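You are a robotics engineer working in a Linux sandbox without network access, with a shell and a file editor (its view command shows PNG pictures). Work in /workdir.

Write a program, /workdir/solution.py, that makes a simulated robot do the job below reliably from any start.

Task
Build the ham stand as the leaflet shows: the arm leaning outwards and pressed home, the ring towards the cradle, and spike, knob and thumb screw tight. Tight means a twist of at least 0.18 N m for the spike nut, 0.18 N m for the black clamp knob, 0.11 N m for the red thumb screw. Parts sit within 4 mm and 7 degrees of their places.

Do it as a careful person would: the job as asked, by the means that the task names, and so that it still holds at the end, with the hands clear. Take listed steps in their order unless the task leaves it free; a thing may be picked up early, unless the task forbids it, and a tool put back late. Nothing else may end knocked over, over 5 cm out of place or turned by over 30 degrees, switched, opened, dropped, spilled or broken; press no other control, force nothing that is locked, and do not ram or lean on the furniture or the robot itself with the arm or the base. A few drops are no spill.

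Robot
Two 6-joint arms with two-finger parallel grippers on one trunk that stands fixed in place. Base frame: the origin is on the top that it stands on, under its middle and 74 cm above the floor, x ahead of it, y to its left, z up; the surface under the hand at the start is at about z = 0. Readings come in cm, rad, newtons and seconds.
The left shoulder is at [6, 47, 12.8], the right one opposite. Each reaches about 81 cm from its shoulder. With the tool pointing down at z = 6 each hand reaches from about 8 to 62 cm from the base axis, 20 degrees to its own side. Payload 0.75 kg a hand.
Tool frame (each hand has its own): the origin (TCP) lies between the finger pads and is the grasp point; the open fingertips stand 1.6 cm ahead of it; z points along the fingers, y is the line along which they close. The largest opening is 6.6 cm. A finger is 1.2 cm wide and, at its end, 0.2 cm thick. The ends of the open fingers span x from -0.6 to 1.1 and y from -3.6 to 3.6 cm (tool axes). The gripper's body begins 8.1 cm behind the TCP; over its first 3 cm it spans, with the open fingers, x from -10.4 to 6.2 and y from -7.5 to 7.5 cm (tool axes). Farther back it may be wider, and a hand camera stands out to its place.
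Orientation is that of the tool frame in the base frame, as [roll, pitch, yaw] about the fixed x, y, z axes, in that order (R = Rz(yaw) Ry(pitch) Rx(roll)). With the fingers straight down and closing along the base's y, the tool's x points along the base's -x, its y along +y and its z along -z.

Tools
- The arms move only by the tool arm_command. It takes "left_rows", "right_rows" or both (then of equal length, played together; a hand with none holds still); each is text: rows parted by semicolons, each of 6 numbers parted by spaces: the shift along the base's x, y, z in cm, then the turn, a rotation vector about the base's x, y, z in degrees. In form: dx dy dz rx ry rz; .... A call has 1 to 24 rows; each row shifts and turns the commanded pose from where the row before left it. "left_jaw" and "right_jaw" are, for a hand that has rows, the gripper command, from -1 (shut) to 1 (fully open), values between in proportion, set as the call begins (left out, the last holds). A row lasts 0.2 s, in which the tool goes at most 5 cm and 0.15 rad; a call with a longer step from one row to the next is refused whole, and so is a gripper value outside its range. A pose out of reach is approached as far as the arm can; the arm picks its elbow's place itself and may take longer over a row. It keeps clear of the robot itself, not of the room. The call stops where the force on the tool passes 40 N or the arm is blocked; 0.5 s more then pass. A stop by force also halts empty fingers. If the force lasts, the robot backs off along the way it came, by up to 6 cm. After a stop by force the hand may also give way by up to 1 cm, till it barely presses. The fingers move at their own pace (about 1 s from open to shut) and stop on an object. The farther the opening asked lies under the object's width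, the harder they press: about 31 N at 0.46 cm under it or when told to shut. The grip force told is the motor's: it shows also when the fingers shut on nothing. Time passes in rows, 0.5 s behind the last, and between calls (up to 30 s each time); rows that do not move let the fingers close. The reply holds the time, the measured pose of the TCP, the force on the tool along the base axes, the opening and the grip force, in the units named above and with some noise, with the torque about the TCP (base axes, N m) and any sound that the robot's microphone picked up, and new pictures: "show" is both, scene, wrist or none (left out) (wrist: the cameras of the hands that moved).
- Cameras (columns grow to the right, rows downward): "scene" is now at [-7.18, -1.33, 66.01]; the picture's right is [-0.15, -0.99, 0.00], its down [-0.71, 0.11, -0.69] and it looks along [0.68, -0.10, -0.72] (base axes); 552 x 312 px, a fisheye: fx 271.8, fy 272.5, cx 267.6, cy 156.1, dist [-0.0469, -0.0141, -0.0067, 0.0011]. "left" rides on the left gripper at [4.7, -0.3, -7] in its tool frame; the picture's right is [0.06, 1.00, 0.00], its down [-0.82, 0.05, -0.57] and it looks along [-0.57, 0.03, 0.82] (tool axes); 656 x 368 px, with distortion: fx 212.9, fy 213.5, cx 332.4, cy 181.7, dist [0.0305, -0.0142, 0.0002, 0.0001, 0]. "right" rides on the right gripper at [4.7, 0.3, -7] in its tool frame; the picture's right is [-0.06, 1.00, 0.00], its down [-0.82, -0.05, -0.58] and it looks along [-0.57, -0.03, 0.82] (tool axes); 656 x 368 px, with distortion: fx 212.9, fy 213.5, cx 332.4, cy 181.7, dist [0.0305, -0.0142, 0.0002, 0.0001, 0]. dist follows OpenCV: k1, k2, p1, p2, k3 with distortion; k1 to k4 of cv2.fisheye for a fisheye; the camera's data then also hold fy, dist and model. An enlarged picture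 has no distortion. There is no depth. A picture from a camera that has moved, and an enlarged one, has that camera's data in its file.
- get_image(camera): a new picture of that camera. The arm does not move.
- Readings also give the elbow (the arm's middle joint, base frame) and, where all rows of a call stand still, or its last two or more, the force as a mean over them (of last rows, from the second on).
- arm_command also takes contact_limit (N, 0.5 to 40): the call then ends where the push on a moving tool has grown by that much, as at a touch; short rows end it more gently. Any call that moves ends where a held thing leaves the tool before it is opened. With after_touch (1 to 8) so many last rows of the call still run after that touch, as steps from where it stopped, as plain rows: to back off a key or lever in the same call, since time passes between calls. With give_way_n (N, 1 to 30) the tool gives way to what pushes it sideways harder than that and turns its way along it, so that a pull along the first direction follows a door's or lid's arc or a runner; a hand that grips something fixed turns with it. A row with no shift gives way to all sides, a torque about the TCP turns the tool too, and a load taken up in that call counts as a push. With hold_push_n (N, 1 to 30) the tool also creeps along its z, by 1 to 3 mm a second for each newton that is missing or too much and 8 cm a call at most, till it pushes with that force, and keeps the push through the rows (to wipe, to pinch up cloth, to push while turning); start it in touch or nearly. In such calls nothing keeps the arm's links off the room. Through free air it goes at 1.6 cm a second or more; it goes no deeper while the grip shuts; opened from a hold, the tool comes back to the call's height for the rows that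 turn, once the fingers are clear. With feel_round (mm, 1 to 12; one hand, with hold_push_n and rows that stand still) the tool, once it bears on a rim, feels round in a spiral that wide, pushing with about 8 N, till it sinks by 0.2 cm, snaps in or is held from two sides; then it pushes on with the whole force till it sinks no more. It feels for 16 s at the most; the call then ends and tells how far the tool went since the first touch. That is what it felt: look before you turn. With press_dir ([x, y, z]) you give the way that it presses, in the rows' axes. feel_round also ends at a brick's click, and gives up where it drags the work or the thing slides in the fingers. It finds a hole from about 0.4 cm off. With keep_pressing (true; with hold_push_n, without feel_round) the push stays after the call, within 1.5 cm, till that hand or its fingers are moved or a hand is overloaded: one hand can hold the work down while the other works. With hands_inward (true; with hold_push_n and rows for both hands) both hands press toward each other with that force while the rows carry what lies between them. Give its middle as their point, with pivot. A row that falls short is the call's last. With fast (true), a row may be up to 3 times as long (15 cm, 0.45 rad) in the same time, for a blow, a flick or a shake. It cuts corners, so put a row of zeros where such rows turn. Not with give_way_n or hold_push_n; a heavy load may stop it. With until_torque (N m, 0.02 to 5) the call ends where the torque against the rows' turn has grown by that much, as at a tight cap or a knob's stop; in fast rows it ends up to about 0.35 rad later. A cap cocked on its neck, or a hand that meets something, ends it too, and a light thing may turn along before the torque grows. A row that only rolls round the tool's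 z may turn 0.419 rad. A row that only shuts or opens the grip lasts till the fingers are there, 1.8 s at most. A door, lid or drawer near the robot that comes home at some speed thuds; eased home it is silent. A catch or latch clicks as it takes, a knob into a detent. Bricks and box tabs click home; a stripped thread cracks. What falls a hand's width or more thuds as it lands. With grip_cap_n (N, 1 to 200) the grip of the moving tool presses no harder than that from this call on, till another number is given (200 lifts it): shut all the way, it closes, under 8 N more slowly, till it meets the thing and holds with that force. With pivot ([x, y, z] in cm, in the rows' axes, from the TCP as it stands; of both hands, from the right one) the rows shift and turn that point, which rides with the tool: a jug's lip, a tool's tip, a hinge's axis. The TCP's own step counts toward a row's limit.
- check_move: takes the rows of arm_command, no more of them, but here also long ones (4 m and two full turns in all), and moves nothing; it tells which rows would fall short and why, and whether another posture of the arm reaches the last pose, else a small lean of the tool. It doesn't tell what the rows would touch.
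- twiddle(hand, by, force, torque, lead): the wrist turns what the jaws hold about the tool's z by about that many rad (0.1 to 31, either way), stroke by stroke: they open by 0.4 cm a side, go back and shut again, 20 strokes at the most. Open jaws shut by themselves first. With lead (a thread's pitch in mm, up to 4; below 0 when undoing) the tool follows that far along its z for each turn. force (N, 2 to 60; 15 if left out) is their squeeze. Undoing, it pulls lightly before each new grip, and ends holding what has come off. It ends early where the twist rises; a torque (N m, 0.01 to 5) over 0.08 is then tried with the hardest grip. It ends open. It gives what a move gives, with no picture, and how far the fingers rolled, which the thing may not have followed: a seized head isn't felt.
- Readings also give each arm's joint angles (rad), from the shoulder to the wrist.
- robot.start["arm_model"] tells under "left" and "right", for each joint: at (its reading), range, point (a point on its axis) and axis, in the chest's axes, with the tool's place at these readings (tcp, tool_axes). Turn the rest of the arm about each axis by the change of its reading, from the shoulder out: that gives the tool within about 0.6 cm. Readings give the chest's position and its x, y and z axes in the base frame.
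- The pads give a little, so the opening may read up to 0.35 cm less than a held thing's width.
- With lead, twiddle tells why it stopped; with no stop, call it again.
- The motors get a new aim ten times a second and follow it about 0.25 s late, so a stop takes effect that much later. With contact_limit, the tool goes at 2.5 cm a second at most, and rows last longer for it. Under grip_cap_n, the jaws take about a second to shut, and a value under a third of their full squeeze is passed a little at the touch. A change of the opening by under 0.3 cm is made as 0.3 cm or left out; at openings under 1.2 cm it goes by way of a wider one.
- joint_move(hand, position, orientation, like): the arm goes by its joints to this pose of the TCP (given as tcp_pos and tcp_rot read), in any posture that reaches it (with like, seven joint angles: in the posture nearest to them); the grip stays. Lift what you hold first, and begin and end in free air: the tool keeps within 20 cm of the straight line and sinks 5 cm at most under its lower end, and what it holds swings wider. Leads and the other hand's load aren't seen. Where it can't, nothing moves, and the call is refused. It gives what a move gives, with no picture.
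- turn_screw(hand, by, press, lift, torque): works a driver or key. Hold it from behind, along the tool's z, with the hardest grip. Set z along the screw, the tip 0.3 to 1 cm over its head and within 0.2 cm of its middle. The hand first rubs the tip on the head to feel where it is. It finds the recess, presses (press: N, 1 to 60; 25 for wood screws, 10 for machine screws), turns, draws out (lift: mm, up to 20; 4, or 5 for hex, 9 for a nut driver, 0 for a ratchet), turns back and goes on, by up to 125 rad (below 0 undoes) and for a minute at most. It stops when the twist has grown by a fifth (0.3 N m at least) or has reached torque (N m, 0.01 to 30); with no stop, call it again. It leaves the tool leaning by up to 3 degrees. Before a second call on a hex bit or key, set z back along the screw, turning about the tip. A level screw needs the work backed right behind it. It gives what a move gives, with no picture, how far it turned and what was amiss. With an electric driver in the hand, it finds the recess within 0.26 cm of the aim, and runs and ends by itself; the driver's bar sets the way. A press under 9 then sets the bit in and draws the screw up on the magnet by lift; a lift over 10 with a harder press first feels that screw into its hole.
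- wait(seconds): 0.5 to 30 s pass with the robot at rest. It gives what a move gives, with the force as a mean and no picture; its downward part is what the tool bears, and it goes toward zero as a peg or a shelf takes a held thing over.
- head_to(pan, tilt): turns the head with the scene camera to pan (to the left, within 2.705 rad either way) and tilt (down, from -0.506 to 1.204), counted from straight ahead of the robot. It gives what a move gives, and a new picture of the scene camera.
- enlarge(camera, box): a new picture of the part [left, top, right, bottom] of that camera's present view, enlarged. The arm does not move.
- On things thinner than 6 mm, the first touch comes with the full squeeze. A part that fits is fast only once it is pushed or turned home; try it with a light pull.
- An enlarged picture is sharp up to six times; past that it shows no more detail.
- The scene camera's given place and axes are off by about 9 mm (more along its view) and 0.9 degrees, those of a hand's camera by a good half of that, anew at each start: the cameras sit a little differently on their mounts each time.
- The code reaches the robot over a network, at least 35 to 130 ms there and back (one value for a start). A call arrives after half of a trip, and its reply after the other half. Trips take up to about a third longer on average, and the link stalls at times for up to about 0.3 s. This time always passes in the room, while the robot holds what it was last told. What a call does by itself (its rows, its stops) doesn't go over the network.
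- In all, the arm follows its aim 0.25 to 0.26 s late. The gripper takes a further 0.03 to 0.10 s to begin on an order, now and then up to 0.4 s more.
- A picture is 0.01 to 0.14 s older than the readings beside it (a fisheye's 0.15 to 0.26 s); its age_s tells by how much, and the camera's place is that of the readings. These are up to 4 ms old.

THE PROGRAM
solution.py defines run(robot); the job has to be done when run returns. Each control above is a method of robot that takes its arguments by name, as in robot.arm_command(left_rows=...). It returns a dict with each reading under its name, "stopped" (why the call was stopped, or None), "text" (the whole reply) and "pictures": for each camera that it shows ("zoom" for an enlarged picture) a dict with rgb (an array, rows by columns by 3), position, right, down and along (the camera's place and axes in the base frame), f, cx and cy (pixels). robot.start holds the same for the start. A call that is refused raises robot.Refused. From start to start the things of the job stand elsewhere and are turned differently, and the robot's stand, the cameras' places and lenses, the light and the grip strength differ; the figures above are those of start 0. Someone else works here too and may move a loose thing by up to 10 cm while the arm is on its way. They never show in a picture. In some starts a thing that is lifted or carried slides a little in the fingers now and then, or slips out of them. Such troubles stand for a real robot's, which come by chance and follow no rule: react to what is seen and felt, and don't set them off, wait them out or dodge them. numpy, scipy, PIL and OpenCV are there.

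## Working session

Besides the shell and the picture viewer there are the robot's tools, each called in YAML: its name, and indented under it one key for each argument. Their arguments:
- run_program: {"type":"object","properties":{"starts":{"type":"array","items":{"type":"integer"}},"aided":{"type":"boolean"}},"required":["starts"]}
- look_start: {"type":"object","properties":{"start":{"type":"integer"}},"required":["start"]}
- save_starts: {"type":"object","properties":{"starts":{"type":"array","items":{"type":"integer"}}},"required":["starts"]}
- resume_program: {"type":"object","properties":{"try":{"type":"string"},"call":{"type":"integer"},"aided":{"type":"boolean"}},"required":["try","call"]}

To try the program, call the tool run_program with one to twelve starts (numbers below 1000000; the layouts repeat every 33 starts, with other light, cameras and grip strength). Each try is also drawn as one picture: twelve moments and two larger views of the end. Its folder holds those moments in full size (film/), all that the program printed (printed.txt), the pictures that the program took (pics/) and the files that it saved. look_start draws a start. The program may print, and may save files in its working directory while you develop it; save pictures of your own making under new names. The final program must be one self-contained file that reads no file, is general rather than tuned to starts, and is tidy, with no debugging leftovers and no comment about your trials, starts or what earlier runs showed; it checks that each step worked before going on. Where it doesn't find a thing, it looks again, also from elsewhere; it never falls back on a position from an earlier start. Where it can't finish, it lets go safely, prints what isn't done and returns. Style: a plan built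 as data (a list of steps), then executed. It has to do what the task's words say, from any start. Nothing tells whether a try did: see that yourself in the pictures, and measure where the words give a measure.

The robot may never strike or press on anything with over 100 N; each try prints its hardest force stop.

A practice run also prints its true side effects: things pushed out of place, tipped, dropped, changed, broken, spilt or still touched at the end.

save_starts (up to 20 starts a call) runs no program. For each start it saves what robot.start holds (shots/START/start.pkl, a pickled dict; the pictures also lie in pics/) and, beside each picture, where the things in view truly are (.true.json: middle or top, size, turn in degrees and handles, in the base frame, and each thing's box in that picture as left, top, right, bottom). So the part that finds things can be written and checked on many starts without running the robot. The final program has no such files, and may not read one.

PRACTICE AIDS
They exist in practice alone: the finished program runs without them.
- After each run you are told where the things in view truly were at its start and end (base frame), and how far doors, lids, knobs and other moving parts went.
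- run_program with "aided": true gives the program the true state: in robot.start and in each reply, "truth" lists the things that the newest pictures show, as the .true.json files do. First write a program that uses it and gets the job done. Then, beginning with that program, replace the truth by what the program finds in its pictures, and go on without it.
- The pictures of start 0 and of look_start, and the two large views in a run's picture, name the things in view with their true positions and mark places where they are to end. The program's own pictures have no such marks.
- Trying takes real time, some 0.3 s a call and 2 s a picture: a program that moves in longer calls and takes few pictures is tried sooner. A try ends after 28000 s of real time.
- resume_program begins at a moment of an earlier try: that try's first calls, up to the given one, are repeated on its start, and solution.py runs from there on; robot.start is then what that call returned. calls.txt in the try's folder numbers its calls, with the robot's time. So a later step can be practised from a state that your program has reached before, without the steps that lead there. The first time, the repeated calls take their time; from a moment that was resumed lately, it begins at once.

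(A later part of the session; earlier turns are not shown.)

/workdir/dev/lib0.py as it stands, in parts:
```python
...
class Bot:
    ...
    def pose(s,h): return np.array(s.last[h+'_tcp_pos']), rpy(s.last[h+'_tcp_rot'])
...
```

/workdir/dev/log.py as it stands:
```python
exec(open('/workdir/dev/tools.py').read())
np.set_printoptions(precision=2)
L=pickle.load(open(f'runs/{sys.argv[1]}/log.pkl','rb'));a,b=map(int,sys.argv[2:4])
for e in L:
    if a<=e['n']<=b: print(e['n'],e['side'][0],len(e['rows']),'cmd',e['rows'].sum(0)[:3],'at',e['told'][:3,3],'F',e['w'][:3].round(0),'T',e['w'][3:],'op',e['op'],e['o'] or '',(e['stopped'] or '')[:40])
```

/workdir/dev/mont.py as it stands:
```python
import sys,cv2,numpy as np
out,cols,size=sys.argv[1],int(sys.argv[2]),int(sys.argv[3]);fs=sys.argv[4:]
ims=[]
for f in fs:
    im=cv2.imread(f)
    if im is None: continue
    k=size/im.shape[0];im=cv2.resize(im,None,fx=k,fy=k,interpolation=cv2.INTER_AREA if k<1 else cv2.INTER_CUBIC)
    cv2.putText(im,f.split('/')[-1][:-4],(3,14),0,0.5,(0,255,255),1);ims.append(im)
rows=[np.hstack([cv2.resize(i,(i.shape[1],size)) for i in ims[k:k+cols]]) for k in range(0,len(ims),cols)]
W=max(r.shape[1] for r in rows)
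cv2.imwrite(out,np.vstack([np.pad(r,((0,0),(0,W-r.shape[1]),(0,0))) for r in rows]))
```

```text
truly, at the start (base frame, cm): slate stand base middle [31.3, -2.4, 3.3], turned 0.0 degrees; steel drip dish middle [59.5, 29.6, 1.0], turned 24.0 degrees; black spacer middle [39.0, 36.4, 1.0], turned -91.0 degrees; steel ham cradle middle [27.9, 38.3, 2.1], turned -44.0 degrees; hoof ring middle [20.8, -21.3, 4.3], turned 125.0 degrees; thick brass washer middle [46.9, -36.9, 0.5], turned -10.0 degrees; spike nut middle [47.9, 37.3, 1.3], turned -160.0 degrees; wooden stand arm middle [35.6, -36.6, 1.7], turned 175.0 degrees; black clamp knob middle [22.7, -39.1, 1.4], turned -144.0 degrees; red thumb screw middle [43.8, -32.2, 0.9], turned -146.0 degrees; small parts holder middle [44.5, -25.0, 1.2], turned 180.0 degrees; leaflet middle [63.7, -1.8, 13.3], turned -95.0 degrees
truly, at the end (base frame, cm): slate stand base middle [27.6, 9.9, 3.3], turned 34.0 degrees; steel drip dish middle [18.5, 3.7, 3.3], turned -36.0 degrees; black spacer middle [18.4, 3.9, 3.7], turned -162.0 degrees; steel ham cradle middle [18.4, 3.8, 6.8], turned -147.0 degrees; hoof ring middle [44.2, 16.9, 21.8], turned 153.0 degrees; thick brass washer middle [41.0, 18.9, 20.0], turned -108.0 degrees; spike nut middle [18.5, 3.8, 7.5], turned 66.0 degrees; wooden stand arm middle [41.9, 19.5, 12.3], turned 152.0 degrees; black clamp knob middle [41.1, 18.6, 22.0], turned 131.0 degrees; red thumb screw middle [43.8, -32.2, 0.9], turned -146.0 degrees; leaflet middle [63.7, -1.8, 13.3], turned -95.0 degrees; small parts holder middle [44.5, -25.0, 1.2], turned 180.0 degrees
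........................................................................................................................................................................................................................................................................................................................................................................................................................................................................................................................................................................................................................................................................................................................................................................................................................................................................................................................................................................................................................................................................................................................................................................................................................................................................................................................................................................................................................................................................................................................................................................................................................................................................................................................................................................................................................................................................................................................................................................................................................................................................................................................................................................................................
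calls 644 real 1560 s | 593:the left hand was stopped: stopped in row 2 (left hand): the force on the tool passed  | 603:the knob does not go onto the arm | 612:the knob does not go onto the arm | 618:the knob does not go onto the arm | 628:the knob does not go onto the arm | 638:the knob does not go onto the arm | GAVE UP at ('fit', 'knob'): the knob does not go onto the arm

start 21: the program ran to its end; ended at 175 s after 86 calls; force stops 0; side effects: none; picture: runs/027_start21/film.png
truly, at the start (base frame, cm): slate stand base middle [27.2, -9.5, 3.3], turned -10.0 degrees; steel drip dish middle [42.0, 37.1, 1.0], turned 101.0 degrees; black spacer middle [35.9, 19.2, 1.0], turned -99.0 degrees; steel ham cradle middle [13.3, 14.7, 2.1], turned 77.0 degrees; hoof ring middle [54.0, -41.0, 4.3], turned -24.0 degrees; thick brass washer middle [17.4, -58.9, 0.5], turned -173.0 degrees; spike nut middle [15.7, 25.1, 1.3], turned 94.0 degrees; wooden stand arm middle [32.7, -45.6, 1.7], turned 33.0 degrees; black clamp knob middle [22.7, -27.7, 1.4], turned 153.0 degrees; red thumb screw middle [44.0, -29.5, 0.9], turned -29.0 degrees; small parts holder middle [39.5, -40.0, 1.2], turned 180.0 degrees; leaflet middle [60.2, -6.0, 13.3], turned -95.0 degrees
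truly, at the end (base frame, cm): slate stand base middle [27.2, -9.5, 3.3], turned -10.0 degrees; steel drip dish middle [42.0, 37.1, 1.0], turned 101.0 degrees; black spacer middle [35.9, 19.2, 1.0], turned -99.0 degrees; steel ham cradle middle [13.3, 14.7, 2.1], turned 77.0 degrees; hoof ring middle [54.0, -41.0, 4.3], turned -24.0 degrees; thick brass washer middle [17.4, -58.9, 0.5], turned -173.0 degrees; spike nut middle [15.7, 25.1, 1.3], turned 94.0 degrees; wooden stand arm middle [32.7, -45.6, 1.7], turned 33.0 degrees; black clamp knob middle [22.7, -27.7, 1.4], turned 153.0 degrees; red thumb screw middle [44.0, -29.5, 0.9], turned -29.0 degrees; small parts holder middle [39.5, -40.0, 1.2], turned 180.0 degrees
..............................................................................................................................................................................................................................................................................................................................................................................................................................................................................................................................................................................................................................................................................................................................................................................................................................................................................................................................................................................................................................................................................................................................................................................................................................................................................................................................................................................................................................................................................................................................................................................................................................................................................................................................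.....................................................................................................................................................................................................................................................................................................................................................................................................................................................................................................
calls 86 real 624 s | 86:no hand can bring the nut to its place | 86:no hand can bring the nut to its place | 86:no hand can bring the nut to its place | 86:no hand can bring the nut to its place | 86:no hand can bring the nut to its place | 86:no hand can bring the nut to its place | GAVE UP at ('draw_base',): no hand can bring the nut to its place

start 22: the program ran to its end; ended at 526 s after 300 calls; force stops 0; side effects: none; picture: runs/027_start22/film.png
truly, at the start (base frame, cm): slate stand base middle [29.7, 4.5, 3.3], turned -33.0 degrees; steel drip dish middle [53.9, 37.8, 1.0], turned -87.0 degrees; black spacer middle [29.7, 47.9, 1.0], turned -129.0 degrees; steel ham cradle middle [20.2, 32.7, 2.1], turned 9.0 degrees; hoof ring middle [17.2, -21.7, 4.3], turned -101.0 degrees; thick brass washer middle [22.1, -40.3, 0.5], turned 84.0 degrees; spike nut middle [41.0, 48.8, 1.3], turned 42.0 degrees; wooden stand arm middle [43.5, -43.3, 1.7], turned -34.0 degrees; black clamp knob middle [29.0, -37.9, 1.4], turned 179.0 degrees; red thumb screw middle [32.4, -21.3, 0.9], turned 148.0 degrees; small parts holder middle [44.5, -25.0, 1.2], turned 180.0 degrees; leaflet middle [61.7, 2.2, 13.3], turned -92.0 degrees
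truly, at the end (base frame, cm): slate stand base middle [17.2, 15.6, 3.3], turned -30.0 degrees; steel drip dish middle [7.6, 21.1, 3.3], turned -165.0 degrees; black spacer middle [7.7, 21.0, 3.7], turned 123.0 degrees; steel ham cradle middle [7.7, 21.0, 6.8], turned -30.0 degrees; hoof ring middle [17.2, -21.7, 4.3], turned -101.0 degrees; spike nut middle [41.0, 48.8, 1.3], turned 42.0 degrees; wooden stand arm middle [43.5, -43.3, 1.7], turned -34.0 degrees; black clamp knob middle [29.0, -37.9, 1.4], turned 179.0 degrees; red thumb screw middle [32.4, -21.3, 0.9], turned 148.0 degrees; small parts holder middle [44.5, -25.0, 1.2], turned 180.0 degrees
..................................................................................................................................................................................................................................................................................................................................................................................................................................................................................................................................................................................................................................................................................................................................................................................................................................................................................................................................................................................................................................................................................................................................................................................................................................................................................................................................................................................................................................................................................................................................................................................................................................................................................................................................................................................................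................................................................................................................................................................................................................................................................................................................................................
calls 300 real 838 s | 167:the dish is not where it should be | 240:the cradle is not where it should be | 275:the nut is not where it should be | 283:the nut is not where it should be | 300:no hand can bring the nut to its place | 300:no hand can bring the nut to its place | 300:no hand can bring the nut to its place | 300:no hand can bring the nut to its place | GAVE UP at ('fit', 'nut'): no hand can bring the nut to its place

start 32: the program ran to its end; ended at 1631 s after 997 calls; force stops 0; side effects: none; picture: runs/027_start32/film.png
truly, at the start (base frame, cm): slate stand base middle [36.0, 5.0, 3.3], turned -90.0 degrees; steel drip dish middle [16.9, 31.1, 1.0], turned 178.0 degrees; black spacer middle [36.8, 54.2, 1.0], turned 142.0 degrees; steel ham cradle middle [17.7, 12.1, 2.1], turned -31.0 degrees; hoof ring middle [28.0, -24.9, 4.3], turned 123.0 degrees; thick brass washer middle [23.4, -1.7, 0.5], turned -100.0 degrees; spike nut middle [26.3, 40.8, 1.3], turned -39.0 degrees; wooden stand arm middle [61.5, -22.0, 1.7], turned 15.0 degrees; black clamp knob middle [16.6, -28.1, 1.4], turned -35.0 degrees; red thumb screw middle [51.8, -33.4, 0.9], turned -152.0 degrees; small parts holder middle [44.5, -25.0, 1.2], turned 180.0 degrees; leaflet middle [67.0, 10.4, 13.3], turned -91.0 degrees
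truly, at the end (base frame, cm): slate stand base middle [34.3, 26.5, 3.3], turned -93.0 degrees; steel drip dish middle [34.7, 37.4, 3.3], turned -141.0 degrees; black spacer middle [34.9, 37.4, 3.7], turned 91.0 degrees; steel ham cradle middle [34.8, 37.5, 6.8], turned 87.0 degrees; hoof ring middle [33.7, 13.0, 21.1], turned -93.0 degrees; thick brass washer middle [33.5, 10.4, 18.1], turned -166.0 degrees; spike nut middle [34.8, 37.4, 7.5], turned 151.0 degrees; wooden stand arm middle [33.7, 11.9, 10.9], turned -93.0 degrees; black clamp knob middle [33.6, 10.5, 19.9], turned 158.0 degrees; red thumb screw middle [33.9, 16.0, 25.6], turned -180.0 degrees; small parts holder middle [44.6, -25.0, 1.2], turned -180.0 degrees
..........................................................................................................................................................................................................................................................................................................................................................................................................................................................................................................................................................................................................................................................................................................................................................................................................................................................................................................................................................................................................................................................................................................................................................................................................................................................................................................................................................................................................................................................................................................................................................................................................................................................................................................................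........................................................................................................................................................................................................................................................................................................................................................................................................................................................................................................................................................................................................................................................................................................................................................................................................
calls 997 real 2512 s | 158:the cradle is not where it should be
```

```bash
cd /workdir && cp -r src backups/027
cat > dev/p.sh <<'E'
#!/bin/bash
# p.sh RUN from to : printed lines between these call numbers (by marks)
awk -v a=$2 -v b=$3 '/^== mark/{n=$3+0} n>=a && n<b' /workdir/runs/$1/printed.txt | grep -v '^\.\.\.' | sed 's/stopped in row//; s/; the commanded pose.*//; s/  */ /g; s/\[ /[/g; s/== mark/=/' | cut -c1-${4:-120}
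E
chmod +x dev/p.sh; for s in 2 3 6 9 10 12 16 17 32; do echo "$s: $(grep -h 'arm through\|arm felt\|arm down\|SOUND\|begin press\|begin fit ring' runs/027_start$s/printed.txt | sed 's/axis.*F/F/; s/ op .*//; s/  */ /g; s/== mark//; s/begin//; s/SOUND//' | tr '\n' ' ' | cut -c1-330)"; done; dev/p.sh 027_start16 880 916 | head -24
```

```text
2:  arm through gate 2.25 [-0.04 -0.13 2.06] F [-3.3, 0.4, 10.6]  arm felt [-0.04 -0.27 1.94] F [1.1, 3.1, 7.2]   345 heard: snap  arm down [ 0.03 -0.04 -0.06] F [-2.5, 5.0, 16.9]  348:  press arm  360:  fit ring 
3:  arm through gate 2.25 [-0.05 -0.1 1.87] F [-1.4, -1.2, 3.7]  arm down [-0.01 -0.16 0.46] F [-5.9, 0.8, 11.0]  517:  press arm   529 heard: snap  531:  fit ring 
6:  arm through gate 2.25 [ 0.03 -0.13 2.04] F [-2.3, 0.0, 10.3]  arm felt [ 0.02 -0.14 0.34] F [0.2, 1.4, 1.7]   381 heard: snap  arm down [ 0.06 -0.09 0.17] F [-7.7, 8.5, 15.2]  384:  press arm  396:  fit ring 
9:  arm through gate 2.25 [ 0.05 -0.03 1.65] F [-1.1, -0.9, 2.2]  arm down [ 0.05 -0.13 0.33] F [1.0, 0.9, 8.5]  393:  press arm   402 heard: snap  405:  fit ring 
10:  arm through gate 2.25 [-0.15 -0.46 2.45] F [2.5, -0.7, 9.1]  arm felt [-0.17 -0.19 0.5 ] F [4.7, -0.2, 7.9]  arm down [-0.16 -0.22 0.5 ] F [-9.1, -1.1, 14.9]  arm through gate 2.25 [ 0.02 -0.01 1.64] F [1.4, 0.3, 4.0]  arm down [0.02 0.07 0.28] F [2.1, 5.1, 11.0]  354:  press arm 
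12:  arm through gate 2.25 [-0.07 -0.1 1.95] F [1.4, 1.8, 3.0]  arm down [-0.02 -0.11 0.37] F [3.2, -0.2, 8.4]  472:  press arm   482 heard: snap  485:  fit ring 
16:  arm through gate 2.25 [-0.07 -0.15 2.08] F [-4.1, 0.8, 11.4]  arm felt [-0.04 -0.06 0.41] F [0.5, 2.3, 2.1]   350 heard: snap  arm down [-0.05 -0.04 0.21] F [-7.4, 14.1, 9.3]  353:  press arm  366:  fit ring   882 heard: pop   897 heard: thud 
17:  arm through gate 2.25 [-0.11 -0.01 1.98] F [1.2, -0.4, 5.8]  arm felt [-0.02 -0.69 0.12] F [4.2, 1.3, 9.2]  arm down [-0.08 -0.31 0.07] F [-4.5, 1.9, 8.0]  399:  press arm   410 heard: snap  412:  fit ring   593 heard: pop 
32:  arm through gate 2.25 [0.08 0.07 1.82] F [-0.3, -0.5, 1.3]  arm down [-0.12 -0.14 0.41] F [-4.6, -1.0, 9.3]  arm through gate 2.25 [-0.01 -0.1 2.09] F [13.8, 19.9, 6.2]  arm felt [-0.3 -0.01 0.42] F [0.9, 1.8, 1.2]  arm down [-0.3 0.03 0.39] F [-7.2, -13.5, 1.7]  378:  press arm   392 heard: snap  394:  fit ring 
= 883: pick screw
screw plan l(r 27, 18 t 4) 0s
 #120 left screw sup 0.75 surp 1.7 d [-0.04 0.13 -0.27] [1.1 0.3 -0.1]
 #120 left screw WARY sup 0.81 surp 1.3 d [-0.13 0.07 -0.47] [-2.2 1.9 1.5]
 #120 left ring sup 0.11 surp 0.7 d [-0.04 -0.02 0.01] [-0.2 0.2 -0. ]
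 #120 left washer sup 0.32 surp 4.3 d [0.03 -0.75 0.25] [1. -0.8 -0.1]
 #120 left knob sup 0.11 surp 0.9 d [-0.1 -0.06 0.09] [-0.2 0.3 0.1]
 screw through gate 1.87 [-0. 0.09 1.36] axis [-0.2 -0.1] yaw 125.0 F [7.6, -10.6, 2.5] op 3.27
 SOUND 897 heard: thud
 #121 left screw sup 0.07 surp 1.1 d [0.01 0.07 0.08] [-1.8 -0.7 0.3]
 #121 left screw WARY sup 0.30 surp 3.8 d [-0.66 0.18 0.15] [-0.9 4.9 26.6]
fit screw: the screw is not where it should be
 #122 chart left MISSING ['screw']
screw 1.05; #123 chart scene screw[-5.6 31.1 0.9] MISSING []
screw plan l(-4, 31 t 3) l(13, 31 t 3) l(12, 31 t48) l(r 26, 19 t55) l(r 27, 18 t 0) l(r 27, 18 t 0) 3s
 #124 left screw sup 0.20 surp 4.5 d [0.39 -0.43 -0.15] [-0.7 -0.1 -3. ]
 #124 left screw WARY sup 0.28 surp 3.5 d [0.65 -2.75 0.03] [-0.2 0.3 -11.5]
fit screw: the screw is not where it should be
screw 0.96; #125 chart left screw[-4.8 29.7 0.9] MISSING []
screw plan l(-4, 31 t 2) l(13, 31 t 2) l(12, 31 t48) l(r 26, 19 t55) l(r 27, 18 t 0) l(r 27, 18 t 0) 2s
 #126 left screw sup 0.13 surp 1.1 d [-0.09 -0.04 0.12] [-0.1 0.1 0.3]
 #126 left screw WARY sup 0.23 surp 1.9 d [-0.13 0.03 0.03] [-0.4 0.1 -33.1]
fit screw: the screw is not where it should be
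screw 0.98; #127 chart left screw[-4.3 29.7 0.9] MISSING []
```

```bash
cd /workdir && dev/p.sh 027_start17 545 600 | head -30; python dev/log.py 027_start17 585 596 | cut -c1-150
```

```text
= 547: let_go knob
knob plan l( 6, 14 t 0) l(a 40, 19 t 0) 0s
 #92 left knob sup 0.68 surp 0.8 d [-0.14 -0. -0.03] [0.1 0. -0.1]
 #93 left knob sup 0.66 surp 1.0 d [0. -0.02 0.01] [-0.6 -0.3 -0.6]
 #94 left knob sup 0.58 surp 0.4 d [-0.01 -0. 0.03] [-0.7 0.3 1.1]
= 565: pick knob
knob plan l(a 40, 19 t 1) 0s
 #95 left knob sup 0.64 surp 0.8 d [0.02 0.08 0. ] [0.8 -0.8 0.5]
 #95 left base sup 0.91 surp 0.6 d [-0.05 0.02 0.01] [-0. 0.1 -0.1]
 #95 left arm sup 0.84 surp 2.7 d [-0.06 0.12 0.09] [0.4 0.2 -0.1]
 #95 left ring sup 0.80 surp 2.4 d [0.14 0.02 0.11] [-0.2 -0.4 0.1]
 #95 left washer sup 0.79 surp 1.5 d [0.02 0.02 -0.14] [1.6 -0.7 0.1]
 knob through gate 1.03 [0.02 0.04 0.73] axis [-0.2 -0. ] yaw -154.8 F [4.1, -1.6, 16.3] op 3.24
 #96 left ring sup 0.75 surp 0.8 d [0.05 -0. 0. ] [-1.9 2.3 -0.4]
 #97 left knob sup 0.63 surp 1.2 d [-0.13 -0.02 -0.01] [-0.1 1.3 -0.2]
 #97 left knob WARY sup 0.70 surp 2.0 d [-0.32 0.03 -0.02] [1.4 8. -1.3]
= 578: let_go knob
knob plan l(a 40, 19 t 9) l(a 40, 19 t 0) 0s
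 #98 left knob sup 0.66 surp 2.0 d [0.06 -0.05 -0.11] [-1.5 -1.9 -0.6]
 #99 left knob sup 0.62 surp 2.1 d [0.04 0.01 0.01] [0.2 -2.1 -0. ]
 #100 left knob sup 0.56 surp 1.1 d [0.13 -0.07 -0.02] [-2.5 -3.7 -0.3]
= 592: pick knob
knob plan l(a 40, 19 t 5) 0s
 STOPPED 2 (left hand): the force on the tool passed its limit at 40 N (the readings are from after the 
 SOUND 593 heard: pop
fit knob: the left hand was stopped: 2 (left hand): the force on the tool passed its limit at 40 N (the readings are fro
knob plan l(a 40, 19 t 5) 0s
 #101 left knob sup 0.52 surp 1.0 d [-0.02 0.04 0.03] [1.5 0.1 -0.2]
 #101 left arm sup 0.20 surp 0.7 d [0.09 0.03 -0.01] [0. -0. 0.]
 #101 left washer sup 0.21 surp 0.8 d [-0.04 0.02 0.3 ] [-0.8 -2.2 2.2]
585 l 2 cmd [-0.21 -0.01 -1.58] at [41.03 18.68 22.19] F [ 15. -11.   5.] T [0.05 0.26 0.01] op 4.73  
586 l 1 cmd [ 0.15 -0.4  -0.58] at [40.82 18.6  22.37] F [-12.   9.  -6.] T [-0.05 -0.23 -0.01] op 4.73  
587 l 1 cmd [ 0.17  0.2  -0.56] at [40.98 18.57 22.18] F [-3.  2.  1.] T [ 0.2   0.14 -0.01] op 4.73  
588 l 1 cmd [-0.1   0.13  1.6 ] at [41.17 18.76 22.25] F [ 1. -1. -5.] T [-0.18 -0.03  0.01] op 4.73  
589 l 2 cmd [-0.51 -0.14 -0.92] at [40.86 18.71 21.72] F [ 15. -11.   5.] T [ 0.24  0.09 -0.02] op 4.73  
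590 l 1 cmd [0. 0. 0.] at [40.83 18.67 21.76] F [ 15. -11.   7.] T [0.24 0.19 0.  ] op 3.28 {'grip_cap_n': 200} 
591 l 2 cmd [ 0.3  -0.03  1.1 ] at [40.82 18.67 21.8 ] F [-19.  13. -29.] T [-0.16 -0.32  0.02] op 3.28  
593 l 4 cmd [-0.12  0.47  6.61] at [40.81 18.53 22.39] F [ 1. -1. -0.] T [ 0.05  0.11 -0.01] op 3.28  stopped in row 2 (left hand): the force 
594 l 2 cmd [ 0.14 -0.12  4.94] at [40.76 18.62 26.75] F [-14.  10. -14.] T [-0.04 -0.3   0.04] op 3.28  
595 l 16 cmd [0.21 2.24 1.58] at [41.48 20.24 27.5 ] F [ 9. -7. -4.] T [-0.07 -0.1  -0.04] op 3.28  
596 l 4 cmd [-0.35  0.31 -4.35] at [40.86 20.79 23.3 ] F [14. -9.  1.] T [0.06 0.28 0.  ] op 3.28  
```

```bash
cd /workdir && dev/p.sh 027_start6 265 284 110 | head -12;  python dev/log.py 027_start6 280 283 | cut -c1-130; dev/p.sh 027_start6 560 700 100 | grep -v 'base sup\|arm sup' | awk '!/stroke/ || NR%2==0' | head -32; python dev/log.py 027_start6 691 696 | cut -c1-130
```

```text
280 l 1 cmd [0. 0. 0.] at [29.2  -2.84  8.15] F [ 3. -7.  3.] T [0.21 0.22 0.01] op 0.0  
281 l 1 cmd [0. 0. 0.] at [29.22 -2.86  8.09] F [ 2. -4.  3.] T [0.22 0.1  0.03] op 0.0  
282 l 1 cmd [0. 0. 0.] at [30.05 -2.38  8.97] F [-5. 14. 10.] T [-0.45  0.12 -0.15] op 2.8 {'grip_cap_n': 200} 
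283 l 4 cmd [-2.85 -0.75 -2.71] at [29.92 -1.64  9.08] F [-2.  3.  5.] T [0.39 0.15 0.17] op 3.19 {'fast': True} stopped in row 4 
691 l 1 cmd [0. 0. 0.] at [25.84 24.03 21.22] F [ 8. -8.  0.] T [0.16 0.03 0.07] op 3.22  
692 l 1 cmd [0. 0. 0.] at [25.84 24.03 21.22] F [ 6. -4. -3.] T [ 0.1  -0.18  0.06] op 3.22  
693 l 1 cmd [0. 0. 0.] at [25.86 24.02 21.22] F [-3.  4. -4.] T [-0.32 -0.12  0.01] op 4.34 {'grip_cap_n': 200} 
694 l 5 cmd [ 0.37 -0.25 -0.03] at [25.05 23.18 21.85] F [-7.  3.  6.] T [-0.62 -0.77 -0.29] op 4.12 {'fast': True} stopped in row
695 l 12 cmd [0.5  0.91 4.69] at [26.02 24.25 25.98] F [-3.  3. -7.] T [-0.21 -0.27  0.  ] op 4.34  
696 l 3 cmd [-0.22 -0.17 -1.17] at [25.92 24.03 25.06] F [ 8. -8.  5.] T [ 0.3   0.11 -0.06] op 4.34  
```

```bash
cd /workdir && sed -i 's/n>=a \&\& n<b/n>=a \&\& n<b/' dev/p.sh; grep 'mark' runs/027_start6/printed.txt | tr '\n' ';' | sed 's/== mark//g' | cut -c200-700; echo; dev/p.sh 027_start6 205 300 100 | grep -A14 'nut through' | head -16; python dev/log.py 027_start6 272 280 | cut -c1-130;  dev/p.sh 027_start6 480 700 100 | grep -A40 'knob through' | grep -v 'base sup\|arm sup' | awk '!/stroke/ || NR%3==0' | head -22
```

```text
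pacer; 107: begin fit cradle; 117: pick cradle; 135: let_go cradle; 135: begin fit nut; 149: pick nut; 158: let_go nut; 168: pick nut; 177: let_go nut; 187: pick nut; 201: let_go nut; 201: begin tighten nut; 325: begin fit arm; 341: pick arm; 350: let_go arm; 368: pick arm; 384: let_go arm; 384: begin press arm; 396: begin fit ring; 409: pick ring; 419: let_go ring; 435: pick ring; 450: let_go ring; 450: begin fit washer; 463: pick washer; 473: let_go washer; 488: pick washer; 501: let_go washer;

272 l 1 cmd [0. 0. 0.] at [29.35 -3.12  8.  ] F [ 3. -8.  2.] T [0.45 0.29 0.21] op 0.0  
273 l 1 cmd [0. 0. 0.] at [29.35 -2.78  8.16] F [-4. 10. -1.] T [-0.19 -0.2   0.  ] op 0.0  
274 l 1 cmd [0. 0. 0.] at [29.35 -2.77  8.16] F [-1.  6. -0.] T [ 0.02 -0.01  0.03] op 0.0  
275 l 1 cmd [0. 0. 0.] at [29.29 -2.83  8.15] F [ 1. -2.  1.] T [0.13 0.03 0.04] op 0.0  
276 l 1 cmd [0. 0. 0.] at [29.29 -2.83  8.15] F [ 3. -9.  3.] T [0.33 0.12 0.03] op 0.0  
277 l 1 cmd [0. 0. 0.] at [29.29 -2.83  8.15] F [ 3. -8.  3.] T [0.36 0.13 0.01] op 0.0  
278 l 1 cmd [0. 0. 0.] at [29.29 -2.83  8.15] F [ 4. -8.  3.] T [0.3  0.1  0.01] op 0.0  
279 l 1 cmd [0. 0. 0.] at [29.29 -2.83  8.15] F [ 3. -8.  3.] T [0.33 0.09 0.03] op 0.0  
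280 l 1 cmd [0. 0. 0.] at [29.2  -2.84  8.15] F [ 3. -7.  3.] T [0.21 0.22 0.01] op 0.0  
 knob through gate 1.03 [-0.03 -0.02 0.7 ] axis [0.4 0.3] yaw -125.2 F [2.1, -4.2, 14.6] op 3.22
 #90 left ring sup 0.73 surp 0.9 d [-0.08 0.07 -0.06] [-2.9 0.2 -0.6]
 #91 left knob sup 0.65 surp 1.0 d [-0.07 0.01 -0.03] [0.6 1.5 0.8]
= 554: let_go knob
= 554: begin tighten knob
 #92 left knob sup 0.61 surp 2.9 d [0.16 -0.02 -0.05] [-0.4 -2.7 -0.3]
 stroke 1.38 h 0.66 T 0.05 op 3.33 3.33 False
 stroke 1.39 h 0.58 T 0.05 op 3.28 3.28 False
 stroke 1.39 h 0.50 T 0.07 op 3.3 3.3 False
 #93 left knob sup 0.68 surp 1.6 d [0.05 0.01 -0.04] [-0.1 -1.6 -3. ]
 stroke 1.39 h 0.43 T 0.04 op 3.33 3.33 False
 stroke 1.40 h 0.35 T 0.02 op 3.28 3.28 False
 stroke 1.39 h 0.27 T 0.02 op 3.3 3.3 False
 twists [0. 0.09 0.06 0.11 0.11 0.05 0.09 0.03 0.05 0.12 0.05 0.08 0.07 0.07 0.1 0.06 0.07 0.09 0.05
 STOPPED 5 (left hand): the arm was blocked (hand on something outside)
tighten knob: the left hand was stopped: 5 (left hand): the arm was blocked (hand on something outsi
 #94 left knob sup 0.05 surp 0.3 d [-0.01 -0. 0. ] [0.2 0.1 -0.6]
tighten knob: the knob is not where it should be
 #95 chart left MISSING ['knob']
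 #96 chart scene MISSING ['knob']
 #97 chart right MISSING ['knob']
 #98 chart left MISSING ['knob']
```

```bash
cd /workdir && dev/p.sh 027_start6 201 202 100 | head -22;  python dev/log.py 027_start6 249 260 | cut -c1-150; grep -B3 -A3 'twists \[0.   0.09 0.06' runs/027_start6/printed.txt | cut -c1-200;python dev/log.py 027_start6 664 670 | cut -c1-150; python dev/mont.py tmp/a.png 4 240 runs/027_start6/v0{91,92,93,94}.jpg runs/027_start17/v0{95,96,97,99}.jpg
```

```text
= 201: let_go nut
= 201: begin tighten nut
 #42 left nut sup 0.52 surp 0.7 d [0.02 0.03 0.04] [0.2 0. -0.4]
 stroke 5.76 h 0.64 T -0.00 op 2.55 2.55 False
 stroke 5.76 h 0.53 T 0.05 op 2.55 2.55 False
 stroke 5.75 h 0.41 T 0.02 op 2.55 2.55 False
 #43 left nut sup 0.80 surp 0.5 d [-0. 0.01 0.05] [0.4 0. 0.3]
 stroke 5.76 h 0.32 T 0.03 op 2.52 2.49 False
 stroke 5.76 h 0.21 T 0.01 op 2.49 2.49 False
 STOPPED 16 (left hand): the held thing left the tool
 twists [0. 0.14 0.06 0.12 0.12 0.12 0.08 0.13 0.14 0.15 0.25 0.23 0.18 0.21 0.21 0. 0.03 0.04 0.02 
 stroke 5.95 h 0.09 T 0.03 op 2.35 0.0 False
 STOPPED 4 (left hand): the force on the tool passed its limit at 45 N (the readings are from after 
tighten nut: the left hand was stopped: 4 (left hand): the force on the tool passed its limit at 45 
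 #44 left nut sup 0.59 surp 0.7 d [-0.04 0.04 0.06] [0.2 0.2 -0.8]
 STOPPED 15 (left hand): the torque grew by the amount asked
 STOPPED 1 (left hand): the held thing left the tool
 twists [0. 0.04 0.05 0.02 0.01 0.04 0.05 0.01 -0. ]
 stroke 2.17 h 0.01 T -0.00 op 2.55 0.0 False
 #45 left nut sup 0.71 surp 1.2 d [0.02 0. 0.12] [0.1 -0. 1.3]
 STOPPED 17 (left hand): the torque grew by the amount asked
 twists [0. 0.2 0.25 0.24 0.27 0.24 0.34 0.31]
249 l 2 cmd [-0.24 -0.18 -1.08] at [27.34 -2.91  7.38] F [-6. 14. -2.] T [-0.32 -0.03 -0.01] op 3.39 {'fast': True} 
250 l 16 cmd [ 0.06 -0.01  1.53] at [27.35 -3.09  7.58] F [ 10. -23.   1.] T [ 0.38  0.09 -0.07] op 3.39 {'fast': True} 
251 l 3 cmd [ 0.09  0.32 -0.19] at [27.57 -2.55  7.7 ] F [ 1. -1. -4.] T [-0.17  0.06  0.01] op 3.39 {'fast': True} 
252 l 1 cmd [-0.08 -0.1  -1.79] at [27.38 -2.96  7.33] F [ 2. -2.  5.] T [ 0.32 -0.02 -0.03] op 3.39  
253 l 1 cmd [0.01 0.07 1.92] at [27.31 -2.55  7.25] F [ 3. -5. -4.] T [-0.08 -0.18  0.02] op 3.39  
254 l 1 cmd [ 0.27 -0.83  0.83] at [27.63 -3.32  8.21] F [ 0.  1. -6.] T [-0.05  0.14  0.05] op 3.39  
255 l 1 cmd [0. 0. 0.] at [27.43 -3.59  8.26] F [  4. -10.   1.] T [-0.19 -0.12 -0.02] op 2.35 {'grip_cap_n': 12} 
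256 l 24 cmd [-0.47  0.74 -1.69] at [27.41 -2.48  7.63] F [ 3. -4.  6.] T [0.34 0.26 0.12] op 2.41 {'until_torque': 0.1} 
257 l 18 cmd [0.11 0.14 0.13] at [29.19 -2.78  7.83] F [ 1. -3.  1.] T [ 0.25  0.04 -0.02] op 0.0 {'until_torque': 0.1} stopped in row 16 (left hand):
258 l 1 cmd [0. 0. 0.] at [29.19 -2.79  7.83] F [ 2. -3.  1.] T [0.2  0.03 0.02] op 0.0 {'grip_cap_n': 200} 
259 l 1 cmd [0. 0. 0.] at [29.2  -2.79  7.84] F [-2.  6. -3.] T [0.07 0.06 0.14] op 0.0  
260 l 1 cmd [0. 0. 0.] at [29.22 -2.78  7.87] F [-4. 11. -4.] T [-0.29 -0.04  0.05] op 0.0  
  stroke 1.40 h 0.32 T 0.03 op 3.33 3.33 False
  stroke 1.40 h 0.29 T 0.02 op 3.3 3.28 False
  stroke 1.39 h 0.27 T 0.02 op 3.3 3.3 False
   twists [0.   0.09 0.06 0.11 0.11 0.05 0.09 0.03 0.05 0.12 0.05 0.08 0.07 0.07 0.1  0.06 0.07 0.09 0.05 0.07 0.1  0.07 0.07 0.06]
  stroke 2.13 h 0.24 T 0.06 op 3.28 3.22 False
   STOPPED stopped in row 5 (left hand): the arm was blocked (hand on something outside); the commanded pose is now the m
tighten knob: the left hand was stopped: stopped in row 5 (left hand): the arm was blocked (hand on something outside); the commanded pose is now the measured one
664 l 1 cmd [0. 0. 0.] at [25.72 23.96 21.23] F [-2.  3. -3.] T [-0.32 -0.15  0.03] op 4.31 {'grip_cap_n': 200} 
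665 l 2 cmd [ 0.51 -0.19  0.01] at [25.85 24.03 21.07] F [-4.  5. -4.] T [-0.02  0.02  0.03] op 4.31 {'fast': True} 
666 l 3 cmd [-0.24  0.18  0.2 ] at [25.83 24.05 21.23] F [ 2. -2. -0.] T [-0.08 -0.13  0.  ] op 4.31 {'fast': True} 
667 l 1 cmd [0. 0. 0.] at [25.72 24.04 21.23] F [ 4. -5.  3.] T [0.28 0.28 0.02] op 3.28 {'grip_cap_n': 12} 
668 l 10 cmd [-0.42  0.05 -0.01] at [25.82 24.09 21.24] F [ 4. -2. -1.] T [0.16 0.25 0.13] op 3.28 {'until_torque': 0.1} 
669 l 1 cmd [0. 0. 0.] at [25.83 24.09 21.24] F [ 5. -3. -0.] T [0.13 0.26 0.06] op 3.22 {'grip_cap_n': 200} 
670 l 1 cmd [0. 0. 0.] at [25.83 24.08 21.24] F [ 7. -5. -0.] T [0.23 0.23 0.09] op 3.22  
```

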